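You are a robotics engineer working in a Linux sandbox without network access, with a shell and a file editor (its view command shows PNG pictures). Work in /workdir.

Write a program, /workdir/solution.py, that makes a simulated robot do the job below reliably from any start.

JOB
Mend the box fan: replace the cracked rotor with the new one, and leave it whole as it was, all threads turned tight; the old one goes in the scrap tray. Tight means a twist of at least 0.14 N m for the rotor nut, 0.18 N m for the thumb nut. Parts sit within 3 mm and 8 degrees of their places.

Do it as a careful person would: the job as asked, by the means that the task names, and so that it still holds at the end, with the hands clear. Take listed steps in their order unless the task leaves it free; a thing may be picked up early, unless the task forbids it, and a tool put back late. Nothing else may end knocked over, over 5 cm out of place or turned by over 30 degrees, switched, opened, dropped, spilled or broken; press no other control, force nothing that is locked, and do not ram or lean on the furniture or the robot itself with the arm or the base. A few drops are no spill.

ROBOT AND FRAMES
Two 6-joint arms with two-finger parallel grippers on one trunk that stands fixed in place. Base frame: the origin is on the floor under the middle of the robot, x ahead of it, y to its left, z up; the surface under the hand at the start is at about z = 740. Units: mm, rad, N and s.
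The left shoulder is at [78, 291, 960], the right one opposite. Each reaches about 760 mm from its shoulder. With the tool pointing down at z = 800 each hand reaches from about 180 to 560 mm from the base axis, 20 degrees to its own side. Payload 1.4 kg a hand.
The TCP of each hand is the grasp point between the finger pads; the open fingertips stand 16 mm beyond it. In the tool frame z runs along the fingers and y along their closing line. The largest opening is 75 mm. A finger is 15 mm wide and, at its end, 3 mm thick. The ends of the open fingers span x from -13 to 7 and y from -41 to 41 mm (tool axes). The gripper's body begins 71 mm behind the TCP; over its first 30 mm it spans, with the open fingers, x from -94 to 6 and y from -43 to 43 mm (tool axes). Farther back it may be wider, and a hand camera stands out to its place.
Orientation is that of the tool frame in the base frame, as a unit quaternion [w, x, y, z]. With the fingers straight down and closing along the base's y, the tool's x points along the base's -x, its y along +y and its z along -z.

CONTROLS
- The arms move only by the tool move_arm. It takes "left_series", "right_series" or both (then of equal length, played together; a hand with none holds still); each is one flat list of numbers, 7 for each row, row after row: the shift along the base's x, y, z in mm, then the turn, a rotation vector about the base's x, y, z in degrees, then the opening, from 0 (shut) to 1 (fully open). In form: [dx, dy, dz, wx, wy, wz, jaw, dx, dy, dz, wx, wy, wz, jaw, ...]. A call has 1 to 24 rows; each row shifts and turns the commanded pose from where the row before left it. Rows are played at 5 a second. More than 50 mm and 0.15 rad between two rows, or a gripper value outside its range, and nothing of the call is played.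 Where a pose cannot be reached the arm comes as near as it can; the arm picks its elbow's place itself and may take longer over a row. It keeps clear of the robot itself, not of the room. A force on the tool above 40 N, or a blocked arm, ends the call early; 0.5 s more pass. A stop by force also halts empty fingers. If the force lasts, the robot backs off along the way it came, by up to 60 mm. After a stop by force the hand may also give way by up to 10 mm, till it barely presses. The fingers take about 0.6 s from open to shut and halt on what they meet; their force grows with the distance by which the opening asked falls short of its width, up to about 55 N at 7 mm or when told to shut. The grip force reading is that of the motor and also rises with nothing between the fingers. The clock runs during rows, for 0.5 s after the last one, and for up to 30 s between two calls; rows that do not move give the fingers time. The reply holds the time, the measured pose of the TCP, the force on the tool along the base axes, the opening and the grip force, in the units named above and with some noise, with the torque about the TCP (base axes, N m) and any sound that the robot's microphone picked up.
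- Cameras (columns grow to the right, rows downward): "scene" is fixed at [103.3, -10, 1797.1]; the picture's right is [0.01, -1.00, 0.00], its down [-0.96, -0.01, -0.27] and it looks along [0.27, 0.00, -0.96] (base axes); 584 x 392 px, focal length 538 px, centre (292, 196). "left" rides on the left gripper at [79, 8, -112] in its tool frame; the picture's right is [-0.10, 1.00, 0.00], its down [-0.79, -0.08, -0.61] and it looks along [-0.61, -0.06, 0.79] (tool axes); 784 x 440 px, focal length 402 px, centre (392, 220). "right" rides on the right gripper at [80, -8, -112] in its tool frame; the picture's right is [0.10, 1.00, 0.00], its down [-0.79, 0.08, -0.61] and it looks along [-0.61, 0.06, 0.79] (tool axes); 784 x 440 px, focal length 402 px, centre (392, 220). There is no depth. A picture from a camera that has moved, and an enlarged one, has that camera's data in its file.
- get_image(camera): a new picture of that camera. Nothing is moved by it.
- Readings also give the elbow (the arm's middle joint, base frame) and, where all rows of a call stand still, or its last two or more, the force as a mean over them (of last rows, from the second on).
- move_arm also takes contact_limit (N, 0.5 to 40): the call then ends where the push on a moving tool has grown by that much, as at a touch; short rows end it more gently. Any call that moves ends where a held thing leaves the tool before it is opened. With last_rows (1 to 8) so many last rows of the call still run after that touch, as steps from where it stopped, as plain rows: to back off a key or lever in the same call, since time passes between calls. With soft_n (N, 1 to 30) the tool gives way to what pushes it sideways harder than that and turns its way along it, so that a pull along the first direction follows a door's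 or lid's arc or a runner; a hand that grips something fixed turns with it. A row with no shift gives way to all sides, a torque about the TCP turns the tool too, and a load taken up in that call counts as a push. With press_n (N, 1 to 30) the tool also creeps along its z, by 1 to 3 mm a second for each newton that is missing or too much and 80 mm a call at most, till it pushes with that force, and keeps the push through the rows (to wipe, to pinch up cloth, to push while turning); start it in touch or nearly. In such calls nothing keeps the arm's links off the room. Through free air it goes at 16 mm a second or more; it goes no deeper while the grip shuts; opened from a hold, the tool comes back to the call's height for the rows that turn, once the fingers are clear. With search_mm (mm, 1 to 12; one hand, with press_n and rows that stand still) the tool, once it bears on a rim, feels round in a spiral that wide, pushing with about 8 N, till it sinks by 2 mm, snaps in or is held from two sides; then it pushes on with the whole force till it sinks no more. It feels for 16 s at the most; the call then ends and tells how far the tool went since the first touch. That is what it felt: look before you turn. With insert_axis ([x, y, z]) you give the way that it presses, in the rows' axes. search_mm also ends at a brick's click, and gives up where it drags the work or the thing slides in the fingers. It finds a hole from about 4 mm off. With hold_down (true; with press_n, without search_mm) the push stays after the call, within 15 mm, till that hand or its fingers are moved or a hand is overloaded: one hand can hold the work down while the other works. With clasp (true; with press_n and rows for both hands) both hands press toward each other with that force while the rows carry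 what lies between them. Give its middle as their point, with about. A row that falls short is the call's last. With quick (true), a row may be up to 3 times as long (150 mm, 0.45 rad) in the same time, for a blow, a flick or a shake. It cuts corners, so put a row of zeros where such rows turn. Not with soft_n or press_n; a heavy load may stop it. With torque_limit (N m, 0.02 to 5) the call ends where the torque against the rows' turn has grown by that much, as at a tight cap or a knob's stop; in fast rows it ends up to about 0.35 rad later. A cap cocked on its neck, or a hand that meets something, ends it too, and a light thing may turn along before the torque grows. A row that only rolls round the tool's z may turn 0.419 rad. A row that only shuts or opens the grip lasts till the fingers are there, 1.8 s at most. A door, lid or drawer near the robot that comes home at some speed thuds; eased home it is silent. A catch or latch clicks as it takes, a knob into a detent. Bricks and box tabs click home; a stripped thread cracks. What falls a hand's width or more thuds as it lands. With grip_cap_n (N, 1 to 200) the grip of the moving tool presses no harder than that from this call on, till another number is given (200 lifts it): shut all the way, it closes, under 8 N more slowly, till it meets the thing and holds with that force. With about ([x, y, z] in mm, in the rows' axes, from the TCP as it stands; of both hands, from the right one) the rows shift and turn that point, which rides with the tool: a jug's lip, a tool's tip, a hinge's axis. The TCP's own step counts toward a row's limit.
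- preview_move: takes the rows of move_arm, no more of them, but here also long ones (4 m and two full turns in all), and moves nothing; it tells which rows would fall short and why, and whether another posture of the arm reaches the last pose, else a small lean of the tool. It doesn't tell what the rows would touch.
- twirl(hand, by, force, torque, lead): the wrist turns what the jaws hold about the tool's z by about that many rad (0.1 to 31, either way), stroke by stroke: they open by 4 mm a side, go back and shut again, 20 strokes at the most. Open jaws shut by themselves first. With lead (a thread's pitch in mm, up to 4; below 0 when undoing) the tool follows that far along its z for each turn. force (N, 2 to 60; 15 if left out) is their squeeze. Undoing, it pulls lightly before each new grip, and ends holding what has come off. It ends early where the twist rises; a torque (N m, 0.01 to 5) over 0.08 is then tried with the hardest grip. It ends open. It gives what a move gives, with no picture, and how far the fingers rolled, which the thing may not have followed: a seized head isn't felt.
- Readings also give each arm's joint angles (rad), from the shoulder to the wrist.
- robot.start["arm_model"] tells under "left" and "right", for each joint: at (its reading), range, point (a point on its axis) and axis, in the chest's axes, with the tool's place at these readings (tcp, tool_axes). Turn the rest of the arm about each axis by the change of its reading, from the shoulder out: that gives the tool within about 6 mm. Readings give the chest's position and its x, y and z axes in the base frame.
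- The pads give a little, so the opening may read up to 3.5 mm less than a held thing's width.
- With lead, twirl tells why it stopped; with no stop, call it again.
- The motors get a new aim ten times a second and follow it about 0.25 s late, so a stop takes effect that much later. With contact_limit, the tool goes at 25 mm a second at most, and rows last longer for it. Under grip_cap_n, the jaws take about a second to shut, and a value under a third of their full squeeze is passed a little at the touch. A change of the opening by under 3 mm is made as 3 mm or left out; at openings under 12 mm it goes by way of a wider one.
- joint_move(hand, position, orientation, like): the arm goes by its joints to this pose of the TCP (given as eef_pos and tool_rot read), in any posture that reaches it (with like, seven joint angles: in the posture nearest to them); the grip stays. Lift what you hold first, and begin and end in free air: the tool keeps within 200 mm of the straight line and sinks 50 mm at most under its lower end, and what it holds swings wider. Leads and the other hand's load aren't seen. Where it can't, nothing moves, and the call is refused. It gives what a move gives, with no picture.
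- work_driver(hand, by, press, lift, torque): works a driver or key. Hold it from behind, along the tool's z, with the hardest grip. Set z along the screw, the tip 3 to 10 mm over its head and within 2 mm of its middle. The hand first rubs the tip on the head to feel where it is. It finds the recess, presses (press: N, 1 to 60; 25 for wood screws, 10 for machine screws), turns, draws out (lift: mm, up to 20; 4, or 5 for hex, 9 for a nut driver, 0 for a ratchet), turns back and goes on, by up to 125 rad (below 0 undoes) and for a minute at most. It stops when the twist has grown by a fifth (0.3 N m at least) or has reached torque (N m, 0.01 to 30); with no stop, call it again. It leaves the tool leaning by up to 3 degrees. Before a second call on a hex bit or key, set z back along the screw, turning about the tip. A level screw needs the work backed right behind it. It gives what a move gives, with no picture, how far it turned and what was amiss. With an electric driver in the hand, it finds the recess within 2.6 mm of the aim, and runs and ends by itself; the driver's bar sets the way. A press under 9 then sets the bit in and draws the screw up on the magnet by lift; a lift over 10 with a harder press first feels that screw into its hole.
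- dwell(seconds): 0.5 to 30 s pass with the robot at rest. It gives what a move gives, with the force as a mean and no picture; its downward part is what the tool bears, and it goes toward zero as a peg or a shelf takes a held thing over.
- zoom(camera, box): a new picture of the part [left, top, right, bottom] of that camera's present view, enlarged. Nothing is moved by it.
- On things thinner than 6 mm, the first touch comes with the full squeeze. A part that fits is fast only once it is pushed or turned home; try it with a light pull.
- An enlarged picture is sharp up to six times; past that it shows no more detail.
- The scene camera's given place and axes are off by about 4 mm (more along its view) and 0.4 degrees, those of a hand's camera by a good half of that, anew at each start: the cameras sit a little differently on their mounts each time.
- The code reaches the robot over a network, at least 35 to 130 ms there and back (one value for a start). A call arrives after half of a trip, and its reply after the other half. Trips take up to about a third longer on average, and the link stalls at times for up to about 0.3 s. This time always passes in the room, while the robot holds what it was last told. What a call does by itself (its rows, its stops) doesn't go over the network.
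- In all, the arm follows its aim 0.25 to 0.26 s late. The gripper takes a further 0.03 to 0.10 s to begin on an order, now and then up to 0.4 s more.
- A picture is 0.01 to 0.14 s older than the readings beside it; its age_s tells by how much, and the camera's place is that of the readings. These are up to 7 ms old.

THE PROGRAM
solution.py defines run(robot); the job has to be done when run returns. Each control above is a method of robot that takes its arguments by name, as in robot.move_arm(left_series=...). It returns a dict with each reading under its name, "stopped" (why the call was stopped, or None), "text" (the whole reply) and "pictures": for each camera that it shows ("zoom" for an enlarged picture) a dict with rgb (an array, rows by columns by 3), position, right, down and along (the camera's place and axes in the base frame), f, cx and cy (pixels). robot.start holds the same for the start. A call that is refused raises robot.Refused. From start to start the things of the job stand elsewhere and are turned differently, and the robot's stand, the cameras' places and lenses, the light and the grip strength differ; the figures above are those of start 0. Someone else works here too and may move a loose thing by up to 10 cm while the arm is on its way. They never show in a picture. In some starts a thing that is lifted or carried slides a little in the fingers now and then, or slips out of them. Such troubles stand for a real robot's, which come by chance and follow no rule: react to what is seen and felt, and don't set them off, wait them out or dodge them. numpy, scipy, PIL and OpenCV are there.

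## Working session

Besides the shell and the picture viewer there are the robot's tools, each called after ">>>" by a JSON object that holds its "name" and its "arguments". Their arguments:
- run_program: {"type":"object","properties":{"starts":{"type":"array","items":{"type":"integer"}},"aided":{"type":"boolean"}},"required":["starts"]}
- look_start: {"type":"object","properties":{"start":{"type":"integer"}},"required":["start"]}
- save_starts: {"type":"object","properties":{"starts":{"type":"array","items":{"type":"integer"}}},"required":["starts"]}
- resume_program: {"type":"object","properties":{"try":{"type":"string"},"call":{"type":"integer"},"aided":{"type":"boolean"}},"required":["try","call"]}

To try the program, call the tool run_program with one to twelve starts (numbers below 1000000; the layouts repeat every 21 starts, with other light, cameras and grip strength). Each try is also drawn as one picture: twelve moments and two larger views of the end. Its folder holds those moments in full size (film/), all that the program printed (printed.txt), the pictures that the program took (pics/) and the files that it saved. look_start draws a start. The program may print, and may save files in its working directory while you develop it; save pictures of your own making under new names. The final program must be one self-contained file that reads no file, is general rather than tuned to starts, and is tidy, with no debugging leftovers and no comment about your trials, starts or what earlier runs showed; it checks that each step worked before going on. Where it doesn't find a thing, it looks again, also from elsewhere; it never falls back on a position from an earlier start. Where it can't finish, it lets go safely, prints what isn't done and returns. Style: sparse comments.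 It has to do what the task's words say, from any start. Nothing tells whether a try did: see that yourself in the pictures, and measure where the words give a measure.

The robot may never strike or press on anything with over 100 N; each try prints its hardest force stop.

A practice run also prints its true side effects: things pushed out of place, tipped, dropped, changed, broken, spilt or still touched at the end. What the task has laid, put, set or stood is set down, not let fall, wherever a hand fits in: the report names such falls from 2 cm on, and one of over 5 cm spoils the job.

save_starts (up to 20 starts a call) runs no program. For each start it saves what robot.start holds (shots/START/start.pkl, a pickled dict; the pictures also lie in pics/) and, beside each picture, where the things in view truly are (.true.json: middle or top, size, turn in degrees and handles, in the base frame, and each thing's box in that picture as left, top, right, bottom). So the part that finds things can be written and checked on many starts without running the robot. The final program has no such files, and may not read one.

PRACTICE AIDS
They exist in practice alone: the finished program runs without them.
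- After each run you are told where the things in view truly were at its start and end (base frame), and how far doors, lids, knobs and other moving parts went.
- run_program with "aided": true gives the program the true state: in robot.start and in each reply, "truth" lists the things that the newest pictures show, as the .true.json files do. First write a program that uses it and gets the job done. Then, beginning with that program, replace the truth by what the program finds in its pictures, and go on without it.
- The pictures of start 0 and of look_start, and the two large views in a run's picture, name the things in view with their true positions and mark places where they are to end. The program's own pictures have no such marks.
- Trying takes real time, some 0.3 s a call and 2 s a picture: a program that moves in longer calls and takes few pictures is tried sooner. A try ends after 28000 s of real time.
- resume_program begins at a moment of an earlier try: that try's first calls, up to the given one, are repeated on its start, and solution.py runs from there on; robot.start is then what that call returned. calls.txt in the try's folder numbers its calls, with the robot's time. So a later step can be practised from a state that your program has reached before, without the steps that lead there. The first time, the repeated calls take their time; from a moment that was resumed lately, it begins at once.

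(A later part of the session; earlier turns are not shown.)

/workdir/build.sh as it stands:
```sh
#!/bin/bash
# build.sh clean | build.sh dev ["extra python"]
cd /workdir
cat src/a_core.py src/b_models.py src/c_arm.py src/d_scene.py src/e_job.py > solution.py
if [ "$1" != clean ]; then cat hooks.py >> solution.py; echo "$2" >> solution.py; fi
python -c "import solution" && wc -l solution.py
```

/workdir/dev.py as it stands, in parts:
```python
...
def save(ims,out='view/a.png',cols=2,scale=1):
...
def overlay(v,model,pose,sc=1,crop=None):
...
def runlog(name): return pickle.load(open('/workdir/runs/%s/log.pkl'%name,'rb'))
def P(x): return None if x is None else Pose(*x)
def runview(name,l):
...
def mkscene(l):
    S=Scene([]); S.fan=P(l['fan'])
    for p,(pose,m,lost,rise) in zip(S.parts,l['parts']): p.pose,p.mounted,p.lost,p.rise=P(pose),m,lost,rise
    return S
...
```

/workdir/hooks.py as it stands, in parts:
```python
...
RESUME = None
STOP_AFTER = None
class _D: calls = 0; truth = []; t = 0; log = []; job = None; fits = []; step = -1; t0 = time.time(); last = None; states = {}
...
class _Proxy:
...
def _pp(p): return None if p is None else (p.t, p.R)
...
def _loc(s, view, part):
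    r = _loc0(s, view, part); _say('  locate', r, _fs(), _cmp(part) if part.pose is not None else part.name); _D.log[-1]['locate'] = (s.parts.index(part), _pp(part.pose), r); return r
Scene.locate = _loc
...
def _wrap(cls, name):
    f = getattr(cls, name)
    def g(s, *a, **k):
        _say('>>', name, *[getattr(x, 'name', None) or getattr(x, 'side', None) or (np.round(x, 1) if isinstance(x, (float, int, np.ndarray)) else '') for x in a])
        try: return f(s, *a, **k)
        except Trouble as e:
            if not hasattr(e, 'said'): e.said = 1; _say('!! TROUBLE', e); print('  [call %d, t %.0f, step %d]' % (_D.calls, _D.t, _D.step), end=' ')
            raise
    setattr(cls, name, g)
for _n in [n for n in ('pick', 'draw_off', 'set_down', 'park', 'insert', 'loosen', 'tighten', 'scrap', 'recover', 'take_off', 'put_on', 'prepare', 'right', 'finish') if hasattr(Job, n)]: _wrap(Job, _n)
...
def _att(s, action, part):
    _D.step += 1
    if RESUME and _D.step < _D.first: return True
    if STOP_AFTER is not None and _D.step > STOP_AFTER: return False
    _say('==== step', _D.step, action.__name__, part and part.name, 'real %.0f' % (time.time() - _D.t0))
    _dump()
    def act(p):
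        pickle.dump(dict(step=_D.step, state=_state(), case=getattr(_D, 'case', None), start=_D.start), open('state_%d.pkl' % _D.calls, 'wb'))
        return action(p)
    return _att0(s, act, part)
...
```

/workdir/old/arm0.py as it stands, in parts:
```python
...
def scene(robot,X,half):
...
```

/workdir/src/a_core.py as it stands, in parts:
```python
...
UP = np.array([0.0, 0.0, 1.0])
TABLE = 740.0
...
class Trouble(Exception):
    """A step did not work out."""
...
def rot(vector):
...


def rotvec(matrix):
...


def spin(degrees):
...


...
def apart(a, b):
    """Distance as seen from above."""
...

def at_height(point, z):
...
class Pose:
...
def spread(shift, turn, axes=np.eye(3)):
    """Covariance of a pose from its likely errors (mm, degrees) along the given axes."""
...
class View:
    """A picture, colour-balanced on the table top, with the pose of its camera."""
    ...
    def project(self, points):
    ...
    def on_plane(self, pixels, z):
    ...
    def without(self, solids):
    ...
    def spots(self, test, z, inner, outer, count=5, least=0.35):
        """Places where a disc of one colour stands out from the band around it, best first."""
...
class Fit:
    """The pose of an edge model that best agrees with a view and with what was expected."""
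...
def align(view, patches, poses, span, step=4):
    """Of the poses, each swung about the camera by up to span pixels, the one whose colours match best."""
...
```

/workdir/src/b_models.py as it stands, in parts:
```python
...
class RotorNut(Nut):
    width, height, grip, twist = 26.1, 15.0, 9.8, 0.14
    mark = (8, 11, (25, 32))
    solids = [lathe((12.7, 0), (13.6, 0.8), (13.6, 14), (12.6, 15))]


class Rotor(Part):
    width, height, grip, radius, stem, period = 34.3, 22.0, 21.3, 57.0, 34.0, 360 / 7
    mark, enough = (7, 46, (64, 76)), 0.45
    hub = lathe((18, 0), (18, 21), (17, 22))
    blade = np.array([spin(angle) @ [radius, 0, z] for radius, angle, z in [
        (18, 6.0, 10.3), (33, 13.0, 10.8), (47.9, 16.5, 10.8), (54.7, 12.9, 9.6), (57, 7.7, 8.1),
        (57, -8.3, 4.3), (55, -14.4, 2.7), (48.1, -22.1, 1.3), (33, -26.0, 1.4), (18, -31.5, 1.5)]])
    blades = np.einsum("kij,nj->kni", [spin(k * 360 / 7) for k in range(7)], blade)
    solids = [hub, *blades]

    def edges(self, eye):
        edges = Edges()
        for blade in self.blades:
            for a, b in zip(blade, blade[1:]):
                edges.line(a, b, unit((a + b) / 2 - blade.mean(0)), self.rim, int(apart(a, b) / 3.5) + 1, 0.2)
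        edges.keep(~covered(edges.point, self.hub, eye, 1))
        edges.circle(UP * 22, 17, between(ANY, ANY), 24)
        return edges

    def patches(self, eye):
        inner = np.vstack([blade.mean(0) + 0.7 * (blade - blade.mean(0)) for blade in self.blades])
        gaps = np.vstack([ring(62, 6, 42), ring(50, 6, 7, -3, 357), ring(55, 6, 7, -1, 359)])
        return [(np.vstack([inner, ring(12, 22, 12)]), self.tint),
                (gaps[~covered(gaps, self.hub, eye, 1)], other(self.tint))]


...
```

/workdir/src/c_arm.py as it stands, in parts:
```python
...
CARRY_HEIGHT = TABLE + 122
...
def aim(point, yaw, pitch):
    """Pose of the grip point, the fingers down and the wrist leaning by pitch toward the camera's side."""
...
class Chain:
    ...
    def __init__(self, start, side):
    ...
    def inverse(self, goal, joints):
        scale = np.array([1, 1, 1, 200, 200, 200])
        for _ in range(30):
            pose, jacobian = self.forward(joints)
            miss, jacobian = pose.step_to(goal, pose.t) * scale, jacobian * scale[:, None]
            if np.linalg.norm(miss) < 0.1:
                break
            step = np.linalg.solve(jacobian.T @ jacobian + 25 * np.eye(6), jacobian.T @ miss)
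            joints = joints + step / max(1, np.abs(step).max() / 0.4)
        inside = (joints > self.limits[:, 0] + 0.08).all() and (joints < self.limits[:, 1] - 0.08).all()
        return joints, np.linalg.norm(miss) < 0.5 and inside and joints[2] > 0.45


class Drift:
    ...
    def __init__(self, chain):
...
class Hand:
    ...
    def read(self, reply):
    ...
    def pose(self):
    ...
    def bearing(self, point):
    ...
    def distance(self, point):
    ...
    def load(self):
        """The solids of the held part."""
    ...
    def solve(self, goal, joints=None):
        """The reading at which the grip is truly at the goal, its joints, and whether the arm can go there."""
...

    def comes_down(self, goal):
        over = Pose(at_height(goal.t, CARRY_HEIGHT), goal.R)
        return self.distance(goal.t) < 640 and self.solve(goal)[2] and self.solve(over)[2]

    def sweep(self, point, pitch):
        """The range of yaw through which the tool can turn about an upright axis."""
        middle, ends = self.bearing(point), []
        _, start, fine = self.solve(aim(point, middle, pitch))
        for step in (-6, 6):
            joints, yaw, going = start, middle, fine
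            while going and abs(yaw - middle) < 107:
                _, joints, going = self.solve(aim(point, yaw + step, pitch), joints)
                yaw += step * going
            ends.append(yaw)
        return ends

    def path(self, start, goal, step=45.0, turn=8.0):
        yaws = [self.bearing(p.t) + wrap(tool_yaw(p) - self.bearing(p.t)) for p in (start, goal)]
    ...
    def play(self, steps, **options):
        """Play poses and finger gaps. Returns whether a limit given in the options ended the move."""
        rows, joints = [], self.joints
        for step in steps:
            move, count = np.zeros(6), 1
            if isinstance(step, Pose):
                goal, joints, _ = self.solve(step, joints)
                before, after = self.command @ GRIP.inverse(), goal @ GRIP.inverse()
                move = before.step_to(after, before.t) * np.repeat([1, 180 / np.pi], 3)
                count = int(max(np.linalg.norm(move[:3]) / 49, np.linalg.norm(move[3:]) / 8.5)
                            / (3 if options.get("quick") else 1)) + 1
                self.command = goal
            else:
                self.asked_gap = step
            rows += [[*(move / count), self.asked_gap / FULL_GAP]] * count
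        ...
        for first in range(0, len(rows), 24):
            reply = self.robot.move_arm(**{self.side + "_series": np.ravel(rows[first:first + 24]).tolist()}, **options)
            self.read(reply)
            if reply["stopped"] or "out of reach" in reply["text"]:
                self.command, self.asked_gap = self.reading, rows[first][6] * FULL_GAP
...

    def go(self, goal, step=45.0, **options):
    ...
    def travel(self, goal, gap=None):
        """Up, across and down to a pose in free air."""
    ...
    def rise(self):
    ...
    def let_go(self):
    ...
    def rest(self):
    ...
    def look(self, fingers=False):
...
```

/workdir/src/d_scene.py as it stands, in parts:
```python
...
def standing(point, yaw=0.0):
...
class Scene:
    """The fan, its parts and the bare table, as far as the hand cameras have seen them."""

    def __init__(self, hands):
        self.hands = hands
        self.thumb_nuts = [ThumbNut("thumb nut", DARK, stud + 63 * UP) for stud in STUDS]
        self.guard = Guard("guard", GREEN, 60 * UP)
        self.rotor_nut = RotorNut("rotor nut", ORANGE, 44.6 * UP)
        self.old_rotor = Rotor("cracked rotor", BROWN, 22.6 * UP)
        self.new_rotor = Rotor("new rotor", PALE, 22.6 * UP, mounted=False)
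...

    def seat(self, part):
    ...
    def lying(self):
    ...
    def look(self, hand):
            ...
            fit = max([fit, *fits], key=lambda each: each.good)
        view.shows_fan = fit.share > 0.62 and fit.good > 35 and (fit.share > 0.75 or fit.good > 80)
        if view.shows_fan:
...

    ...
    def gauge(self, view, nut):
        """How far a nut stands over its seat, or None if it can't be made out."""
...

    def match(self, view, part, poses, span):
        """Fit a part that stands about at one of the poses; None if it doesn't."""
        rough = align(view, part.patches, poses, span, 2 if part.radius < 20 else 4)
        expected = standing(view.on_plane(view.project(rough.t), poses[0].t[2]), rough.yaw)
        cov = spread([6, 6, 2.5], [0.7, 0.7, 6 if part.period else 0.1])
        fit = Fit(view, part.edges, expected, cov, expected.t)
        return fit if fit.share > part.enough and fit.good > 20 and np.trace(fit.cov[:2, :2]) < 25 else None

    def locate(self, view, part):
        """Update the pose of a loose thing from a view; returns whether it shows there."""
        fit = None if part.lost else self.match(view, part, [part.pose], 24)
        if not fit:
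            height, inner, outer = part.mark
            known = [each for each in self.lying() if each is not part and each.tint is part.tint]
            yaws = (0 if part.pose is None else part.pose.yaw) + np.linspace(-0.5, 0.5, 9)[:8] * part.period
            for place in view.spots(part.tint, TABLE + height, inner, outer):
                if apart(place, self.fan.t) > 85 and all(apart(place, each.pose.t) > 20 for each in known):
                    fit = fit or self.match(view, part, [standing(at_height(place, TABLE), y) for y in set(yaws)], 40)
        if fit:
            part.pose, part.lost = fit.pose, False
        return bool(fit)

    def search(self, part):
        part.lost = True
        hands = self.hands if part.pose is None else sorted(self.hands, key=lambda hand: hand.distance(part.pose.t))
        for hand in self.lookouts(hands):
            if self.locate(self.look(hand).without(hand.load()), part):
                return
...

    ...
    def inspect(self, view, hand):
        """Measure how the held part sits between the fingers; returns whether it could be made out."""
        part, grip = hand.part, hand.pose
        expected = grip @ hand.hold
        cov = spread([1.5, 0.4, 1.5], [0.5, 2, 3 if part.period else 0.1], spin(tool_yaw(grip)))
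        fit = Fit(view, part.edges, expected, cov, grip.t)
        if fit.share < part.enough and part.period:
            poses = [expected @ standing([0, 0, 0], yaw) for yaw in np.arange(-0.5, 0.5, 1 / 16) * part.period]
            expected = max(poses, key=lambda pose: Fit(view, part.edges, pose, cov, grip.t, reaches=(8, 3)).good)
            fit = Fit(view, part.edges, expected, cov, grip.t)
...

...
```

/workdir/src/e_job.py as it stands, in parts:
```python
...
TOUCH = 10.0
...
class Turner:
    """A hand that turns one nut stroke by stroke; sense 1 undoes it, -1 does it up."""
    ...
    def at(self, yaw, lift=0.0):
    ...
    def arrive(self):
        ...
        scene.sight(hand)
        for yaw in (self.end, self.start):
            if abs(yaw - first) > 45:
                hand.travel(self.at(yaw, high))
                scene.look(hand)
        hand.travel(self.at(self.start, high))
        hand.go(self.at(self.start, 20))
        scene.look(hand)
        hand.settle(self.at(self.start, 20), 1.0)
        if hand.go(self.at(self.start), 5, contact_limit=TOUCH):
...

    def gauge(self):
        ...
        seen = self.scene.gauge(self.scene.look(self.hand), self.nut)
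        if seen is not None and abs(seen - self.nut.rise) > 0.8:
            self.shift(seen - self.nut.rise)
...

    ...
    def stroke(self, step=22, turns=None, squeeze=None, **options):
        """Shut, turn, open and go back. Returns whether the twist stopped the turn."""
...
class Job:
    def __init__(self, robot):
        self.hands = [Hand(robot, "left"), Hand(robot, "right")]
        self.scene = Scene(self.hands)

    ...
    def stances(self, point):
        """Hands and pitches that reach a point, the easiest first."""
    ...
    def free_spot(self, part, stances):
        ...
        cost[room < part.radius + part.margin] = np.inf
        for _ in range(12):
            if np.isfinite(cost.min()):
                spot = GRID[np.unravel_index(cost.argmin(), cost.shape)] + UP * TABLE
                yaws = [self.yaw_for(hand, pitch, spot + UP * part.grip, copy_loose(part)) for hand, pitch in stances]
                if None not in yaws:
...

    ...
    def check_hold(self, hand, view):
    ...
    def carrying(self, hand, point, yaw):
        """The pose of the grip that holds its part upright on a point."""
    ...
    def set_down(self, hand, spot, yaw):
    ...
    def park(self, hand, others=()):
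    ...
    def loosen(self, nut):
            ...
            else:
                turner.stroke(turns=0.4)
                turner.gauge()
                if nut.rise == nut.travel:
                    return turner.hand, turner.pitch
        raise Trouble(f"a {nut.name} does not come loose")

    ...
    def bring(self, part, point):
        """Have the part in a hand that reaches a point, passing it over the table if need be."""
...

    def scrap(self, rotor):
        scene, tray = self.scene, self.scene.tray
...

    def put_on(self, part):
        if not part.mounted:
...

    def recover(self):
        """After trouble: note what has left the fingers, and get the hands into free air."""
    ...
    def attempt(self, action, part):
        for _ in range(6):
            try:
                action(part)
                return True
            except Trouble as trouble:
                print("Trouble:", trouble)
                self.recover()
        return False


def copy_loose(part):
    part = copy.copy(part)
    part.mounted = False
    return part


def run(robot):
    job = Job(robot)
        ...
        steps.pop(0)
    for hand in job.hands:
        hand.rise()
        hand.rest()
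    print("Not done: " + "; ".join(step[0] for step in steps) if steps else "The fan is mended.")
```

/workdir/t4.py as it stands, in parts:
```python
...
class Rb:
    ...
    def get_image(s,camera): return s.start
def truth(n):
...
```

```bash
cd /workdir; python - <<'E'
import re
def sub(f,a,b,n=1):
    s=open(f).read(); assert s.count(a)>=1,(f,a); open(f,'w').write(s.replace(a,b) if n==0 else s.replace(a,b,n))
c='src/c_arm.py'; d='src/d_scene.py'; e='src/e_job.py'; b='src/b_models.py'
sub(c,"inside and joints[2] > 0.45","inside and joints[2] > 0.6")
sub(c,'''    def comes_down(self, goal):
        over = Pose(at_height(goal.t, CARRY_HEIGHT), goal.R)
        return self.distance(goal.t) < 640 and self.solve(goal)[2] and self.solve(over)[2]

    def sweep(self, point, pitch):
        """The range of yaw through which the tool can turn about an upright axis."""
        middle, ends = self.bearing(point), []
        _, start, fine = self.solve(aim(point, middle, pitch))
        for step in (-6, 6):
            joints, yaw, going = start, middle, fine
            while going and abs(yaw - middle) < 107:
                _, joints, going = self.solve(aim(point, yaw + step, pitch), joints)
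                yaw += step * going
            ends.append(yaw)
        return ends
''','''    def comes_down(self, goal):
        """Whether the hand can work at a pose, with the elbow well bent, and rise straight from it."""
        if self.distance(goal.t) > 640:
            return False
        _, joints, fine = self.solve(goal)
        return fine and joints[2] > 0.85 and self.solve(Pose(at_height(goal.t, CARRY_HEIGHT), goal.R), joints)[2]

    def sweep(self, point, pitch):
        """The range of yaw through which the tool can turn about an upright axis."""
        middle, ends = self.bearing(point), []
        for side in (-1, 1):
            reach = 0
            for step in (54, 27, 14, 7, 4):
                reach += step * self.comes_down(aim(point, middle + side * (reach + step), pitch))
            ends.append(middle + side * reach)
        return ends
''')
sub(c,'''            reply = self.robot.move_arm(**{self.side + "_series": np.ravel(rows[first:first + 24]).tolist()}, **options)
            self.read(reply)
''','''            options[self.side + "_series"] = np.ravel(rows[first:first + 24]).tolist()
            reply = self.robot.move_arm(**options)
            self.read(reply)
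''')
sub(b,"width, height, grip, twist = 26.1, 15.0, 9.8, 0.14","width, height, grip, twist = 26.1, 15.0, 10.5, 0.14")
sub(b,"34.3, 22.0, 21.3, 57.0","34.3, 22.0, 21.8, 57.0")
sub(d,"ORANGE, 44.6 * UP","ORANGE, 43.7 * UP")
sub(d,"22.6 * UP","22 * UP",0)
sub(d,"view.shows_fan = fit.share > 0.62 and fit.good > 35 and (fit.share > 0.75 or fit.good > 80)",
 "view.shows_fan = (fit.share > 0.72 and fit.good > 35) or (fit.share > 0.5 and fit.good > 70)")
sub(d,'''        fit = Fit(view, part.edges, expected, cov, expected.t)
        return fit if fit.share > part.enough and fit.good > 20 and np.trace(fit.cov[:2, :2]) < 25 else None
''','''        fit = Fit(view, part.edges, expected, cov, expected.t)
        return fit if fit.share > part.enough and fit.good > 20 else None
''')
sub(d,'''                    fit = fit or self.match(view, part, [standing(at_height(place, TABLE), y) for y in set(yaws)], 40)
        if fit:
''','''                    fit = self.match(view, part, [standing(at_height(place, TABLE), y) for y in set(yaws)], 40)
                    fit = fit if fit and np.trace(fit.cov[:2, :2]) < 25 else None
                    if fit:
                        break
        if fit:
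''')
sub(d,'''    def search(self, part):
        part.lost = True
''','''    def overview(self):
        """A picture from the fixed camera, with the arms out of the way."""
        for hand in self.hands:
            hand.rest()
        picture = self.robot.get_image(camera="scene")["pictures"]["scene"]
        axes = np.array([picture[axis] for axis in ("right", "down", "along")])
        view = View(picture, Pose(picture["position"], rot(rotvec(axes.T))))
        rough = align(view, fan_patches, [self.fan], 24, 2)
        fit = Fit(view, self.fan_model, rough, spread([5] * 3, [0.3, 0.3, 3]), rough.t, reaches=(3, 2, 2))
        if fit.share > 0.4:
            view.camera = self.fan @ fit.pose.inverse() @ view.camera
        return view.without([solid for hand in self.hands for solid in hand.load()])

    def search(self, part):
        part.lost = True
        if self.locate(self.overview(), part):
            return
''')
sub(d,'''    def __init__(self, hands):
        self.hands = hands
''','''    def __init__(self, robot, hands):
        self.robot, self.hands = robot, hands
''')
sub(e,"Scene(self.hands)","Scene(robot, self.hands)")
sub('dev.py',"S=Scene([])","S=Scene(None,[])")
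sub(e,'''        for yaw in (self.end, self.start):
            if abs(yaw - first) > 45:
                hand.travel(self.at(yaw, high))
                scene.look(hand)
        hand.travel(self.at(self.start, high))
        hand.go(self.at(self.start, 20))
        scene.look(hand)
        hand.settle''','''        hand.go(self.at(first, 20), quick=True)
        for yaw in (self.end, self.start):
            hand.go(self.at(yaw, 20), quick=True)
            scene.look(hand)
        hand.settle''')
sub(e,"abs(seen - self.nut.rise) > 0.8","abs(seen - self.nut.rise) > 1.0")
sub(e,'''            else:
                turner.stroke(turns=0.4)
                turner.gauge()
''','''            else:
                for _ in range(round(0.6 / turner.span)):
                    turner.stroke()
                turner.gauge()
''')
sub(e,'''        part, grip = hand.part, hand.pose
        if hand.go(grip + UP * (part.stem + 6), 5, contact_limit=1.5 * TOUCH):
            hand.go(grip)
            hand.let_go()
            raise Trouble(f"the {part.name} is still fast")
        part.mounted = False
''','''        """Lift a part off the fan, after a short pull has shown that the case doesn't come along."""
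        part, grip = hand.part, hand.pose
        fast = hand.go(grip + UP * 6, 3, contact_limit=1.5 * TOUCH)
        view = self.scene.look(hand)
        fast = fast or (part.travel and (not view.shows_fan or hand.pose.t[2] < grip.t[2] + 2))
        if fast or hand.go(grip + UP * (part.stem + 6), 5, contact_limit=1.5 * TOUCH):
            hand.go(grip)
            hand.let_go()
            part.rise = max(0, part.rise - 0.5)
            raise Trouble(f"the {part.name} is still fast")
        part.mounted = False
''')
sub(e,'''        for _ in range(6):
            try:
                action(part)
                return True
            except Trouble as trouble:
                print("Trouble:", trouble)
                self.recover()
        return False
''','''        for count in range(6):
            try:
                if count:
                    self.recover()
                action(part)
                return True
            except (Trouble, self.scene.robot.Refused) as trouble:
                print("Trouble:", trouble)
        return False

    def withdraw(self, _):
        self.recover()
        for hand in self.hands:
            if hand.part:
                self.park(hand)
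            hand.rest()
''')
sub(e,'''    for hand in job.hands:
        hand.rise()
        hand.rest()
''','''    job.attempt(job.withdraw, None)
''')
sub(e,'''        for _ in range(12):
            if np.isfinite(cost.min()):''','''        loose = copy.copy(part)
        loose.mounted = False
        for _ in range(12):
            if np.isfinite(cost.min()):''')
sub(e,"copy_loose(part))","loose)")
sub(e,'''def copy_loose(part):
    part = copy.copy(part)
    part.mounted = False
    return part


''','')
sub('hooks.py',"if STOP_AFTER is not None and _D.step > STOP_AFTER: return False","if STOP_AFTER is not None and _D.step > STOP_AFTER and action.__name__ != 'withdraw': return False")
sub('hooks.py',"if RESUME and _D.step < _D.first: return True","if RESUME and _D.step < _D.first and action.__name__ != 'withdraw': return True")
sub('hooks.py',"    setattr(cls, name, g)","    g.__name__ = name; setattr(cls, name, g)")
sub('hooks.py',"_D.log[-1]['locate'] = (s.parts.index(part), _pp(part.pose), r); return r","_D.log and _D.log[-1].setdefault('locate', (s.parts.index(part), _pp(part.pose), r)); return r")
E
cat > t6.py <<'E'
from t4 import *
for n in (0,1,2,4,7,8,12,14,17):
    r=Rb(n); J=Job(r); S=J.scene; T=truth(n); c=np.array(T['box fan case']['centre']); S.fan=standing(at_height(c,TABLE),0)
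    t=time.time(); o=[]
    for nut in [*S.thumb_nuts,S.rotor_nut]:
        u=Turner(S,nut,1); o.append('%s d%.0f p%d %.0f'%(u.hand.side[0],u.hand.distance(S.seat(nut)),u.pitch,u.span*360))
    print(n,o,'%.1f'%(time.time()-t),'rotor',[(h.side[0],p) for h,p in J.stances(S.fan(UP*44))],'tray',[(h.side[0],p) for h,p in J.stances(c*[1,1,0]+[60,-300,766])])
E
python t6.py; grep -h "locate" runs/023_start0/trace.txt | cut -c1-200 | head -20
```

```text
0 ['l d424 p15 212', 'l d335 p15 212', 'r d349 p15 212', 'r d436 p15 212', 'l d416 p15 212'] 3.0 rotor [('l', 15), ('r', 15), ('l', 20), ('r', 20), ('l', 25), ('r', 25), ('l', 30), ('r', 30)] tray [('r', 15), ('r', 20), ('r', 25), ('r', 30)]
1 ['l d474 p15 212', 'l d366 p15 212', 'l d421 p15 212', 'l d518 p20 130', 'l d441 p15 212'] 3.5 rotor [('l', 15), ('l', 20), ('l', 25), ('l', 30), ('r', 25), ('r', 30)] tray [('r', 15), ('r', 20), ('r', 25), ('r', 30)]
2 ['r d528 p20 104', 'r d433 p15 212', 'r d374 p15 212', 'r d480 p15 212', 'r d450 p15 212'] 5.3 rotor [('r', 15), ('r', 20), ('r', 25), ('r', 30), ('l', 25), ('l', 30)] tray [('r', 15), ('r', 20), ('r', 25), ('r', 30)]
4 ['l d536 p25 108', 'l d443 p15 212', 'r d397 p15 212', 'r d498 p15 176', 'r d476 p15 212'] 4.0 rotor [('r', 15), ('r', 20), ('l', 15), ('r', 25), ('l', 20), ('r', 30), ('l', 25), ('l', 30)] tray [('r', 15), ('r', 20), ('r', 25), ('r', 30)]
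7 ['l d511 p20 144', 'l d413 p15 212', 'r d425 p15 212', 'r d521 p20 122', 'l d492 p15 198'] 5.5 rotor [('l', 15), ('r', 15), ('l', 20), ('r', 20), ('l', 25), ('r', 25), ('l', 30), ('r', 30)] tray [('r', 15), ('r', 20), ('r', 25), ('r', 30)]
8 ['r d444 p15 212', 'r d360 p15 212', 'r d285 p15 212', 'r d387 p15 212', 'r d365 p15 212'] 3.5 rotor [('r', 15), ('r', 20), ('r', 25), ('r', 30), ('l', 15), ('l', 20), ('l', 25), ('l', 30)] tray [('r', 15), ('r', 20), ('r', 25), ('r', 30)]
12 ['l d379 p15 212', 'l d275 p15 212', 'l d345 p15 212', 'l d432 p15 212', 'l d353 p15 212'] 2.9 rotor [('l', 15), ('l', 20), ('l', 25), ('l', 30), ('r', 15), ('r', 20), ('r', 25), ('r', 30)] tray [('r', 15), ('r', 20), ('r', 25), ('r', 30)]
14 ['l d444 p15 212', 'l d344 p15 212', 'l d416 p15 212', 'l d502 p15 162', 'l d423 p15 212'] 3.5 rotor [('l', 15), ('l', 20), ('r', 15), ('l', 25), ('r', 20), ('l', 30), ('r', 25), ('r', 30)] tray [('r', 15), ('r', 20), ('r', 25), ('r', 30)]
17 ['l d426 p15 212', 'l d320 p15 212', 'l d382 p15 212', 'l d474 p15 212', 'l d396 p15 212'] 4.0 rotor [('l', 15), ('l', 20), ('l', 25), ('l', 30), ('r', 20), ('r', 25), ('r', 30)] tray [('r', 15), ('r', 20), ('r', 25), ('r', 30)]
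   8    5.0   locate True 107/137 new rotor at [  6.3 313.9   0.8] yaw 1.0 tilt 0.2 | est-true [ 0.3 -0.2  0.8] yaw -42.0 tilt 0
   8    5.0   locate True 57/69 scrap tray at [  57.3 -299.7    1.7] yaw 0.1 tilt 0.3 | est-true [-2.7  0.2  2.2] yaw -90.0 tilt 0
 542 1423.7   locate False 1/46 32/40 scrap tray at [  57.3 -299.7    1.7] yaw 0.1 tilt 0.3 | est-true [-2.7 -0.8  2.2] yaw -90.0 tilt 0
 548 1429.5   locate False 22/79 scrap tray at [  57.3 -299.7    1.7] yaw 0.1 tilt 0.3 | est-true [-2.7 -0.8  2.2] yaw -90.0 tilt 0
 550 1431.6   locate False  scrap tray at [  57.3 -299.7    1.7] yaw 0.1 tilt 0.3 | est-true [-2.7 -0.8  2.2] yaw -90.0 tilt 0
 552 1433.0   locate False 4/44 scrap tray at [  57.3 -299.7    1.7] yaw 0.1 tilt 0.3 | est-true [-2.7 -0.8  2.2] yaw -90.0 tilt 0
 554 1435.2   locate False 0/29 scrap tray at [  57.3 -299.7    1.7] yaw 0.1 tilt 0.3 | est-true [-2.7 -0.8  2.2] yaw -90.0 tilt 0
 557 1439.6   locate True 69/93 scrap tray at [  56.  -298.1    2.3] yaw -0.1 tilt 0.3 | est-true [-4.   0.9  2.8] yaw -90.0 tilt 0
 559 1441.9   locate False 1/43 6/44 scrap tray at [  56.  -298.1    2.3] yaw -0.1 tilt 0.3 | est-true [-4.   0.9  2.8] yaw -90.0 tilt 0
 565 1449.0   locate False 0/84 scrap tray at [  56.  -298.1    2.3] yaw -0.1 tilt 0.3 | est-true [-4.   0.9  2.8] yaw -90.0 tilt 0
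 567 1451.0   locate False  scrap tray at [  56.  -298.1    2.3] yaw -0.1 tilt 0.3 | est-true [-4.   0.9  2.8] yaw -90.0 tilt 0
 569 1452.7   locate True 42/42 scrap tray at [  62.4 -299.6    0.3] yaw 0.4 tilt 0.1 | est-true [ 2.5 -0.6  0.8] yaw -90.0 tilt 0
 571 1454.5   locate False 2/44 3/75 scrap tray at [  62.4 -299.6    0.3] yaw 0.4 tilt 0.1 | est-true [ 2.5 -0.6  0.8] yaw -90.0 tilt 0
 577 1460.2   locate False 7/84 scrap tray at [  62.4 -299.6    0.3] yaw 0.4 tilt 0.1 | est-true [ 2.5 -0.6  0.8] yaw -90.0 tilt 0
 579 1462.2   locate False  scrap tray at [  62.4 -299.6    0.3] yaw 0.4 tilt 0.1 | est-true [ 2.5 -0.6  0.8] yaw -90.0 tilt 0
 581 1463.7   locate True 43/43 scrap tray at [  62.7 -299.8    0.5] yaw 0.3 tilt 0.1 | est-true [ 2.7 -0.8  1. ] yaw -90.0 tilt 0
 583 1465.3   locate False 1/44 2/55 scrap tray at [  62.7 -299.8    0.5] yaw 0.3 tilt 0.1 | est-true [ 2.7 -0.8  1. ] yaw -90.0 tilt 0
 589 1470.9   locate False 9/78 scrap tray at [  62.7 -299.8    0.5] yaw 0.3 tilt 0.1 | est-true [ 2.7 -0.8  1. ] yaw -90.0 tilt 0
 591 1472.9   locate False  scrap tray at [  62.7 -299.8    0.5] yaw 0.3 tilt 0.1 | est-true [ 2.7 -0.8  1. ] yaw -90.0 tilt 0
 593 1474.5   locate True 43/43 scrap tray at [  63.  -299.5    0.2] yaw 0.4 tilt 0.1 | est-true [ 3.  -0.5  0.7] yaw -90.0 tilt 0
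```

```bash
cd /workdir; cat > t7.py <<'E'
from dev import *
L={l['call']:l for l in runlog('023_start0')}; ims=[]
for c in (542,559,571,583):
    l=L[c]; v=runview('023_start0',l); S=mkscene(l); part=S.parts[l['part']]; pose=P(l['pose'])@P(l['hold'])
    w=v.without([pose(s) for s in part.solids]); T=S.tray
    rough=align(w,T.patches,[T.pose],24,4); print(c,T.pose.t,w.on_plane(w.project(rough.t),740), w.project(rough.t)-w.project(T.pose.t))
    f=Fit(w,T.edges,T.pose,spread([6,6,2.5],[.7,.7,6]),T.pose.t); print(f.good,f.visible,f.pose.t,np.sqrt(np.diag(f.cov))[:3])
    im=overlay(w,T.edges,T.pose); im[w.clear<0.5]//=2; ims.append(im)
save(ims)
E
python t7.py
```

```text
542 [ 399.04 -297.63  741.67] [ 408.26 -310.04  740.  ] [-23.99  11.99]
38 39 [ 401.62 -298.76  738.2 ] [1.3  0.18 0.37]
559 [ 397.81 -295.97  742.32] [ 409.64 -308.13  740.  ] [-23.98  15.99]
38 39 [ 401.46 -296.53  739.5 ] [1.24 0.18 0.38]
571 [ 404.2  -297.74  740.3 ] [ 409.89 -306.13  740.  ] [-16.   8.]
35 40 [ 404.11 -296.94  739.44] [5.95 0.26 0.37]
583 [ 404.45 -297.98  740.49] [ 412.67 -308.3   740.  ] [-19.99  11.99]
36 36 [ 404.5  -296.37  739.82] [6.   0.27 0.39]
```

View /workdir/view/a.png

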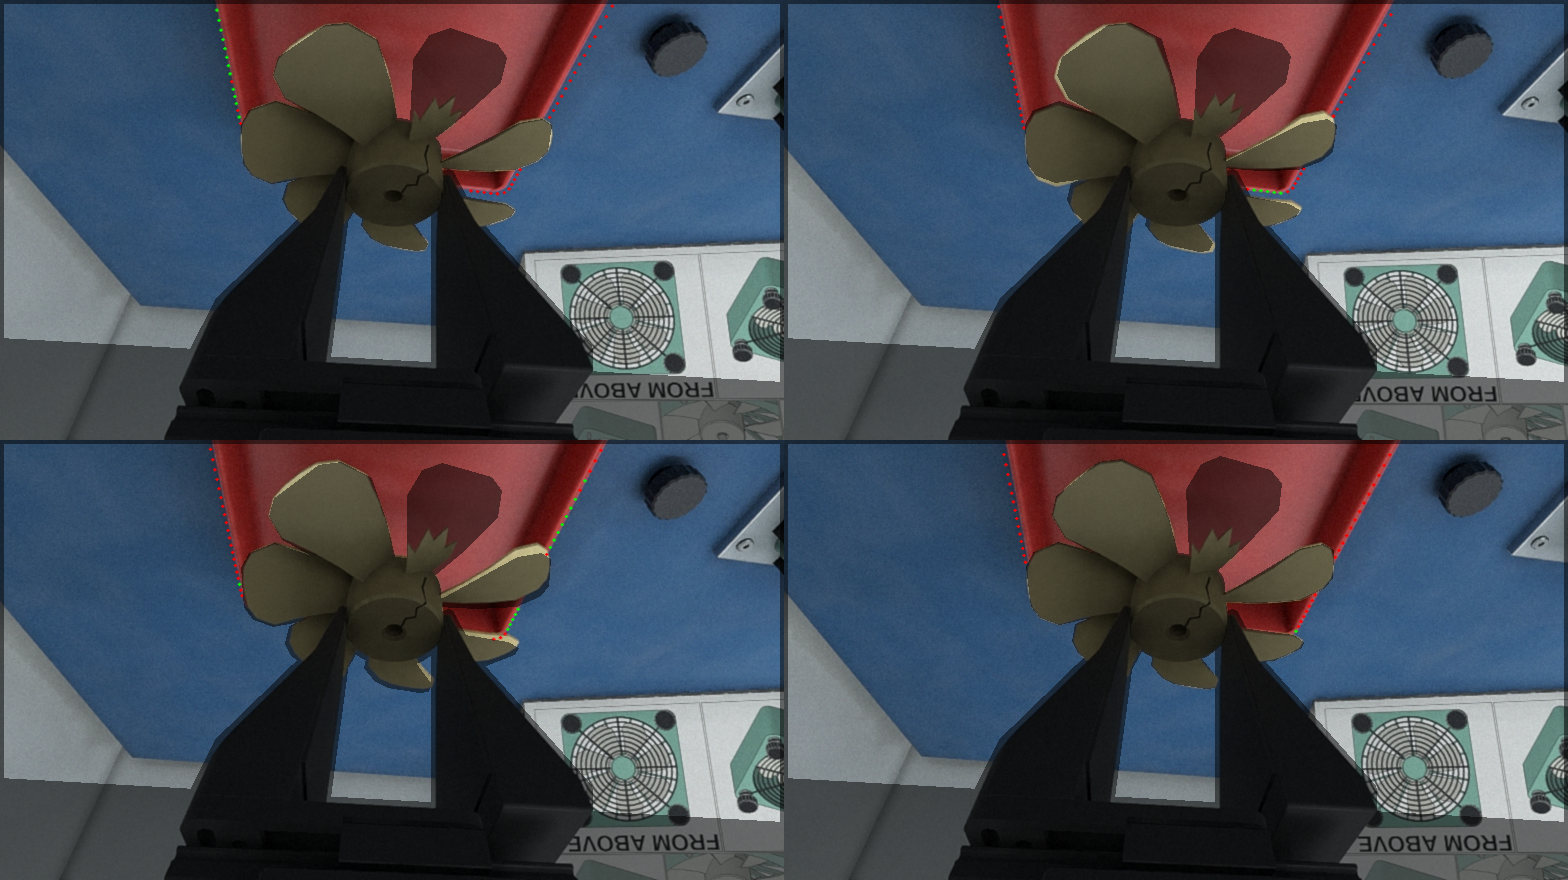

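```bash
cd /workdir; cat > ed.py <<'E'
c='src/c_arm.py'; d='src/d_scene.py'; e='src/e_job.py'; b='src/b_models.py'; a='src/a_core.py'; h='hooks.py'
def sub(f,x,y,n=1):
    s=open(f).read(); assert s.count(x)>=1,(f,x); open(f,'w').write(s.replace(x,y) if n==0 else s.replace(x,y,n))
def between(f,x,z,y):
    s=open(f).read(); i=s.index(x); j=s.index(z,i+1); open(f,'w').write(s[:i]+y+s[j:])
E
python - <<'E'
from ed import *
between(d,"    def match(","    def overview(",'''    def match(self, view, part, poses, span):
        """Fit a part that stands about at one of the poses; None if it doesn't."""
        rough = align(view, part.patches, poses, span, 2 if part.radius < 20 else 4)
        starts = [standing(view.on_plane(view.project(rough.t), poses[0].t[2]), rough.yaw), poses[0]]
        cov = spread([6, 6, 2.5], [0.7, 0.7, 6 if part.period else 0.1])
        fit = max((Fit(view, part.edges, start, cov, start.t) for start in starts), key=lambda each: each.good)
        return fit if fit.share > part.enough and fit.good > 20 else None

    def candidates(self, view, part):
        if not part.lost:
            yield self.match(view, part, [standing(part.pose.t, part.pose.yaw)], 24)
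        height, inner, outer = part.mark
        known = [each for each in self.lying() if each is not part and each.tint is part.tint]
        yaws = set((0 if part.pose is None else part.pose.yaw) + np.linspace(-0.5, 0.5, 9)[:8] * part.period)
        for place in view.spots(part.tint, TABLE + height, inner, outer):
            if apart(place, self.fan.t) > 85 and all(apart(place, each.pose.t) > 20 for each in known):
                yield self.match(view, part, [standing(at_height(place, TABLE), yaw) for yaw in yaws], 40)

    def locate(self, view, part):
        """Update the pose of a loose thing from a view; returns whether it shows there."""
        for fit in self.candidates(view, part):
            if fit and np.trace(fit.cov[:2, :2]) < 25:
                part.pose, part.lost = fit.pose, False
                return True
        return False

''')
between(e,"    def scrap(","    def put_on(",'''    def watch_tray(self, hand):
        """Look at the tray from where a held rotor leaves its near rim in view."""
        tray = self.scene.tray
        before, yaw = tray.pose.t, hand.bearing(tray.pose.t)
        hand.travel(aim(at_height(before, TABLE + 135) - 70 * spin(yaw)[:, 0], yaw, 0))
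        view = self.scene.look(hand)
        if hand.part:
            self.check_hold(hand, view)
        tray.lost = not self.scene.locate(view.without(hand.load()), tray)
        if tray.lost or apart(before, tray.pose.t) > 25:
            raise Trouble("the scrap tray is not where it was")
        return view

    def scrap(self, rotor):
        scene, tray = self.scene, self.scene.tray
        if tray.lost:
            scene.search(tray)
        hand = self.bring(rotor, tray.pose.t)
        self.watch_tray(hand)
        spot = tray.pose(UP * tray.floor)
        yaw = hand.bearing(spot)
        hand.travel(self.carrying(hand, spot + UP * 60, yaw))
        view = scene.look(hand)
        self.check_hold(hand, view)
        fit = scene.match(view.without(hand.load()), tray, [tray.pose], 24)
        if not fit or apart(fit.pose.t, spot) > 12:
            raise Trouble("the scrap tray has shifted")
        self.set_down(hand, spot, yaw)
        rotor.lost = not scene.locate(self.watch_tray(hand), rotor)
        if rotor.lost or np.abs(tray.pose.inverse()(rotor.pose.t)).max() > tray.half - rotor.radius:
            raise Trouble("the cracked rotor does not lie in the tray")

''')
E
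./build.sh dev 'RESUME=("023_start0",525)'; grep -n "" runs/023_start0/calls.txt | sed -n '524,527p'
```

```text
1636 solution.py
524:524 1402.9 s move_arm
525:525 1404.1 s move_arm
526:526 1405.7 s move_arm
527:527 1407.5 s move_arm
```

```bash
cd /workdir; ./build.sh dev
```

```text
1636 solution.py
```

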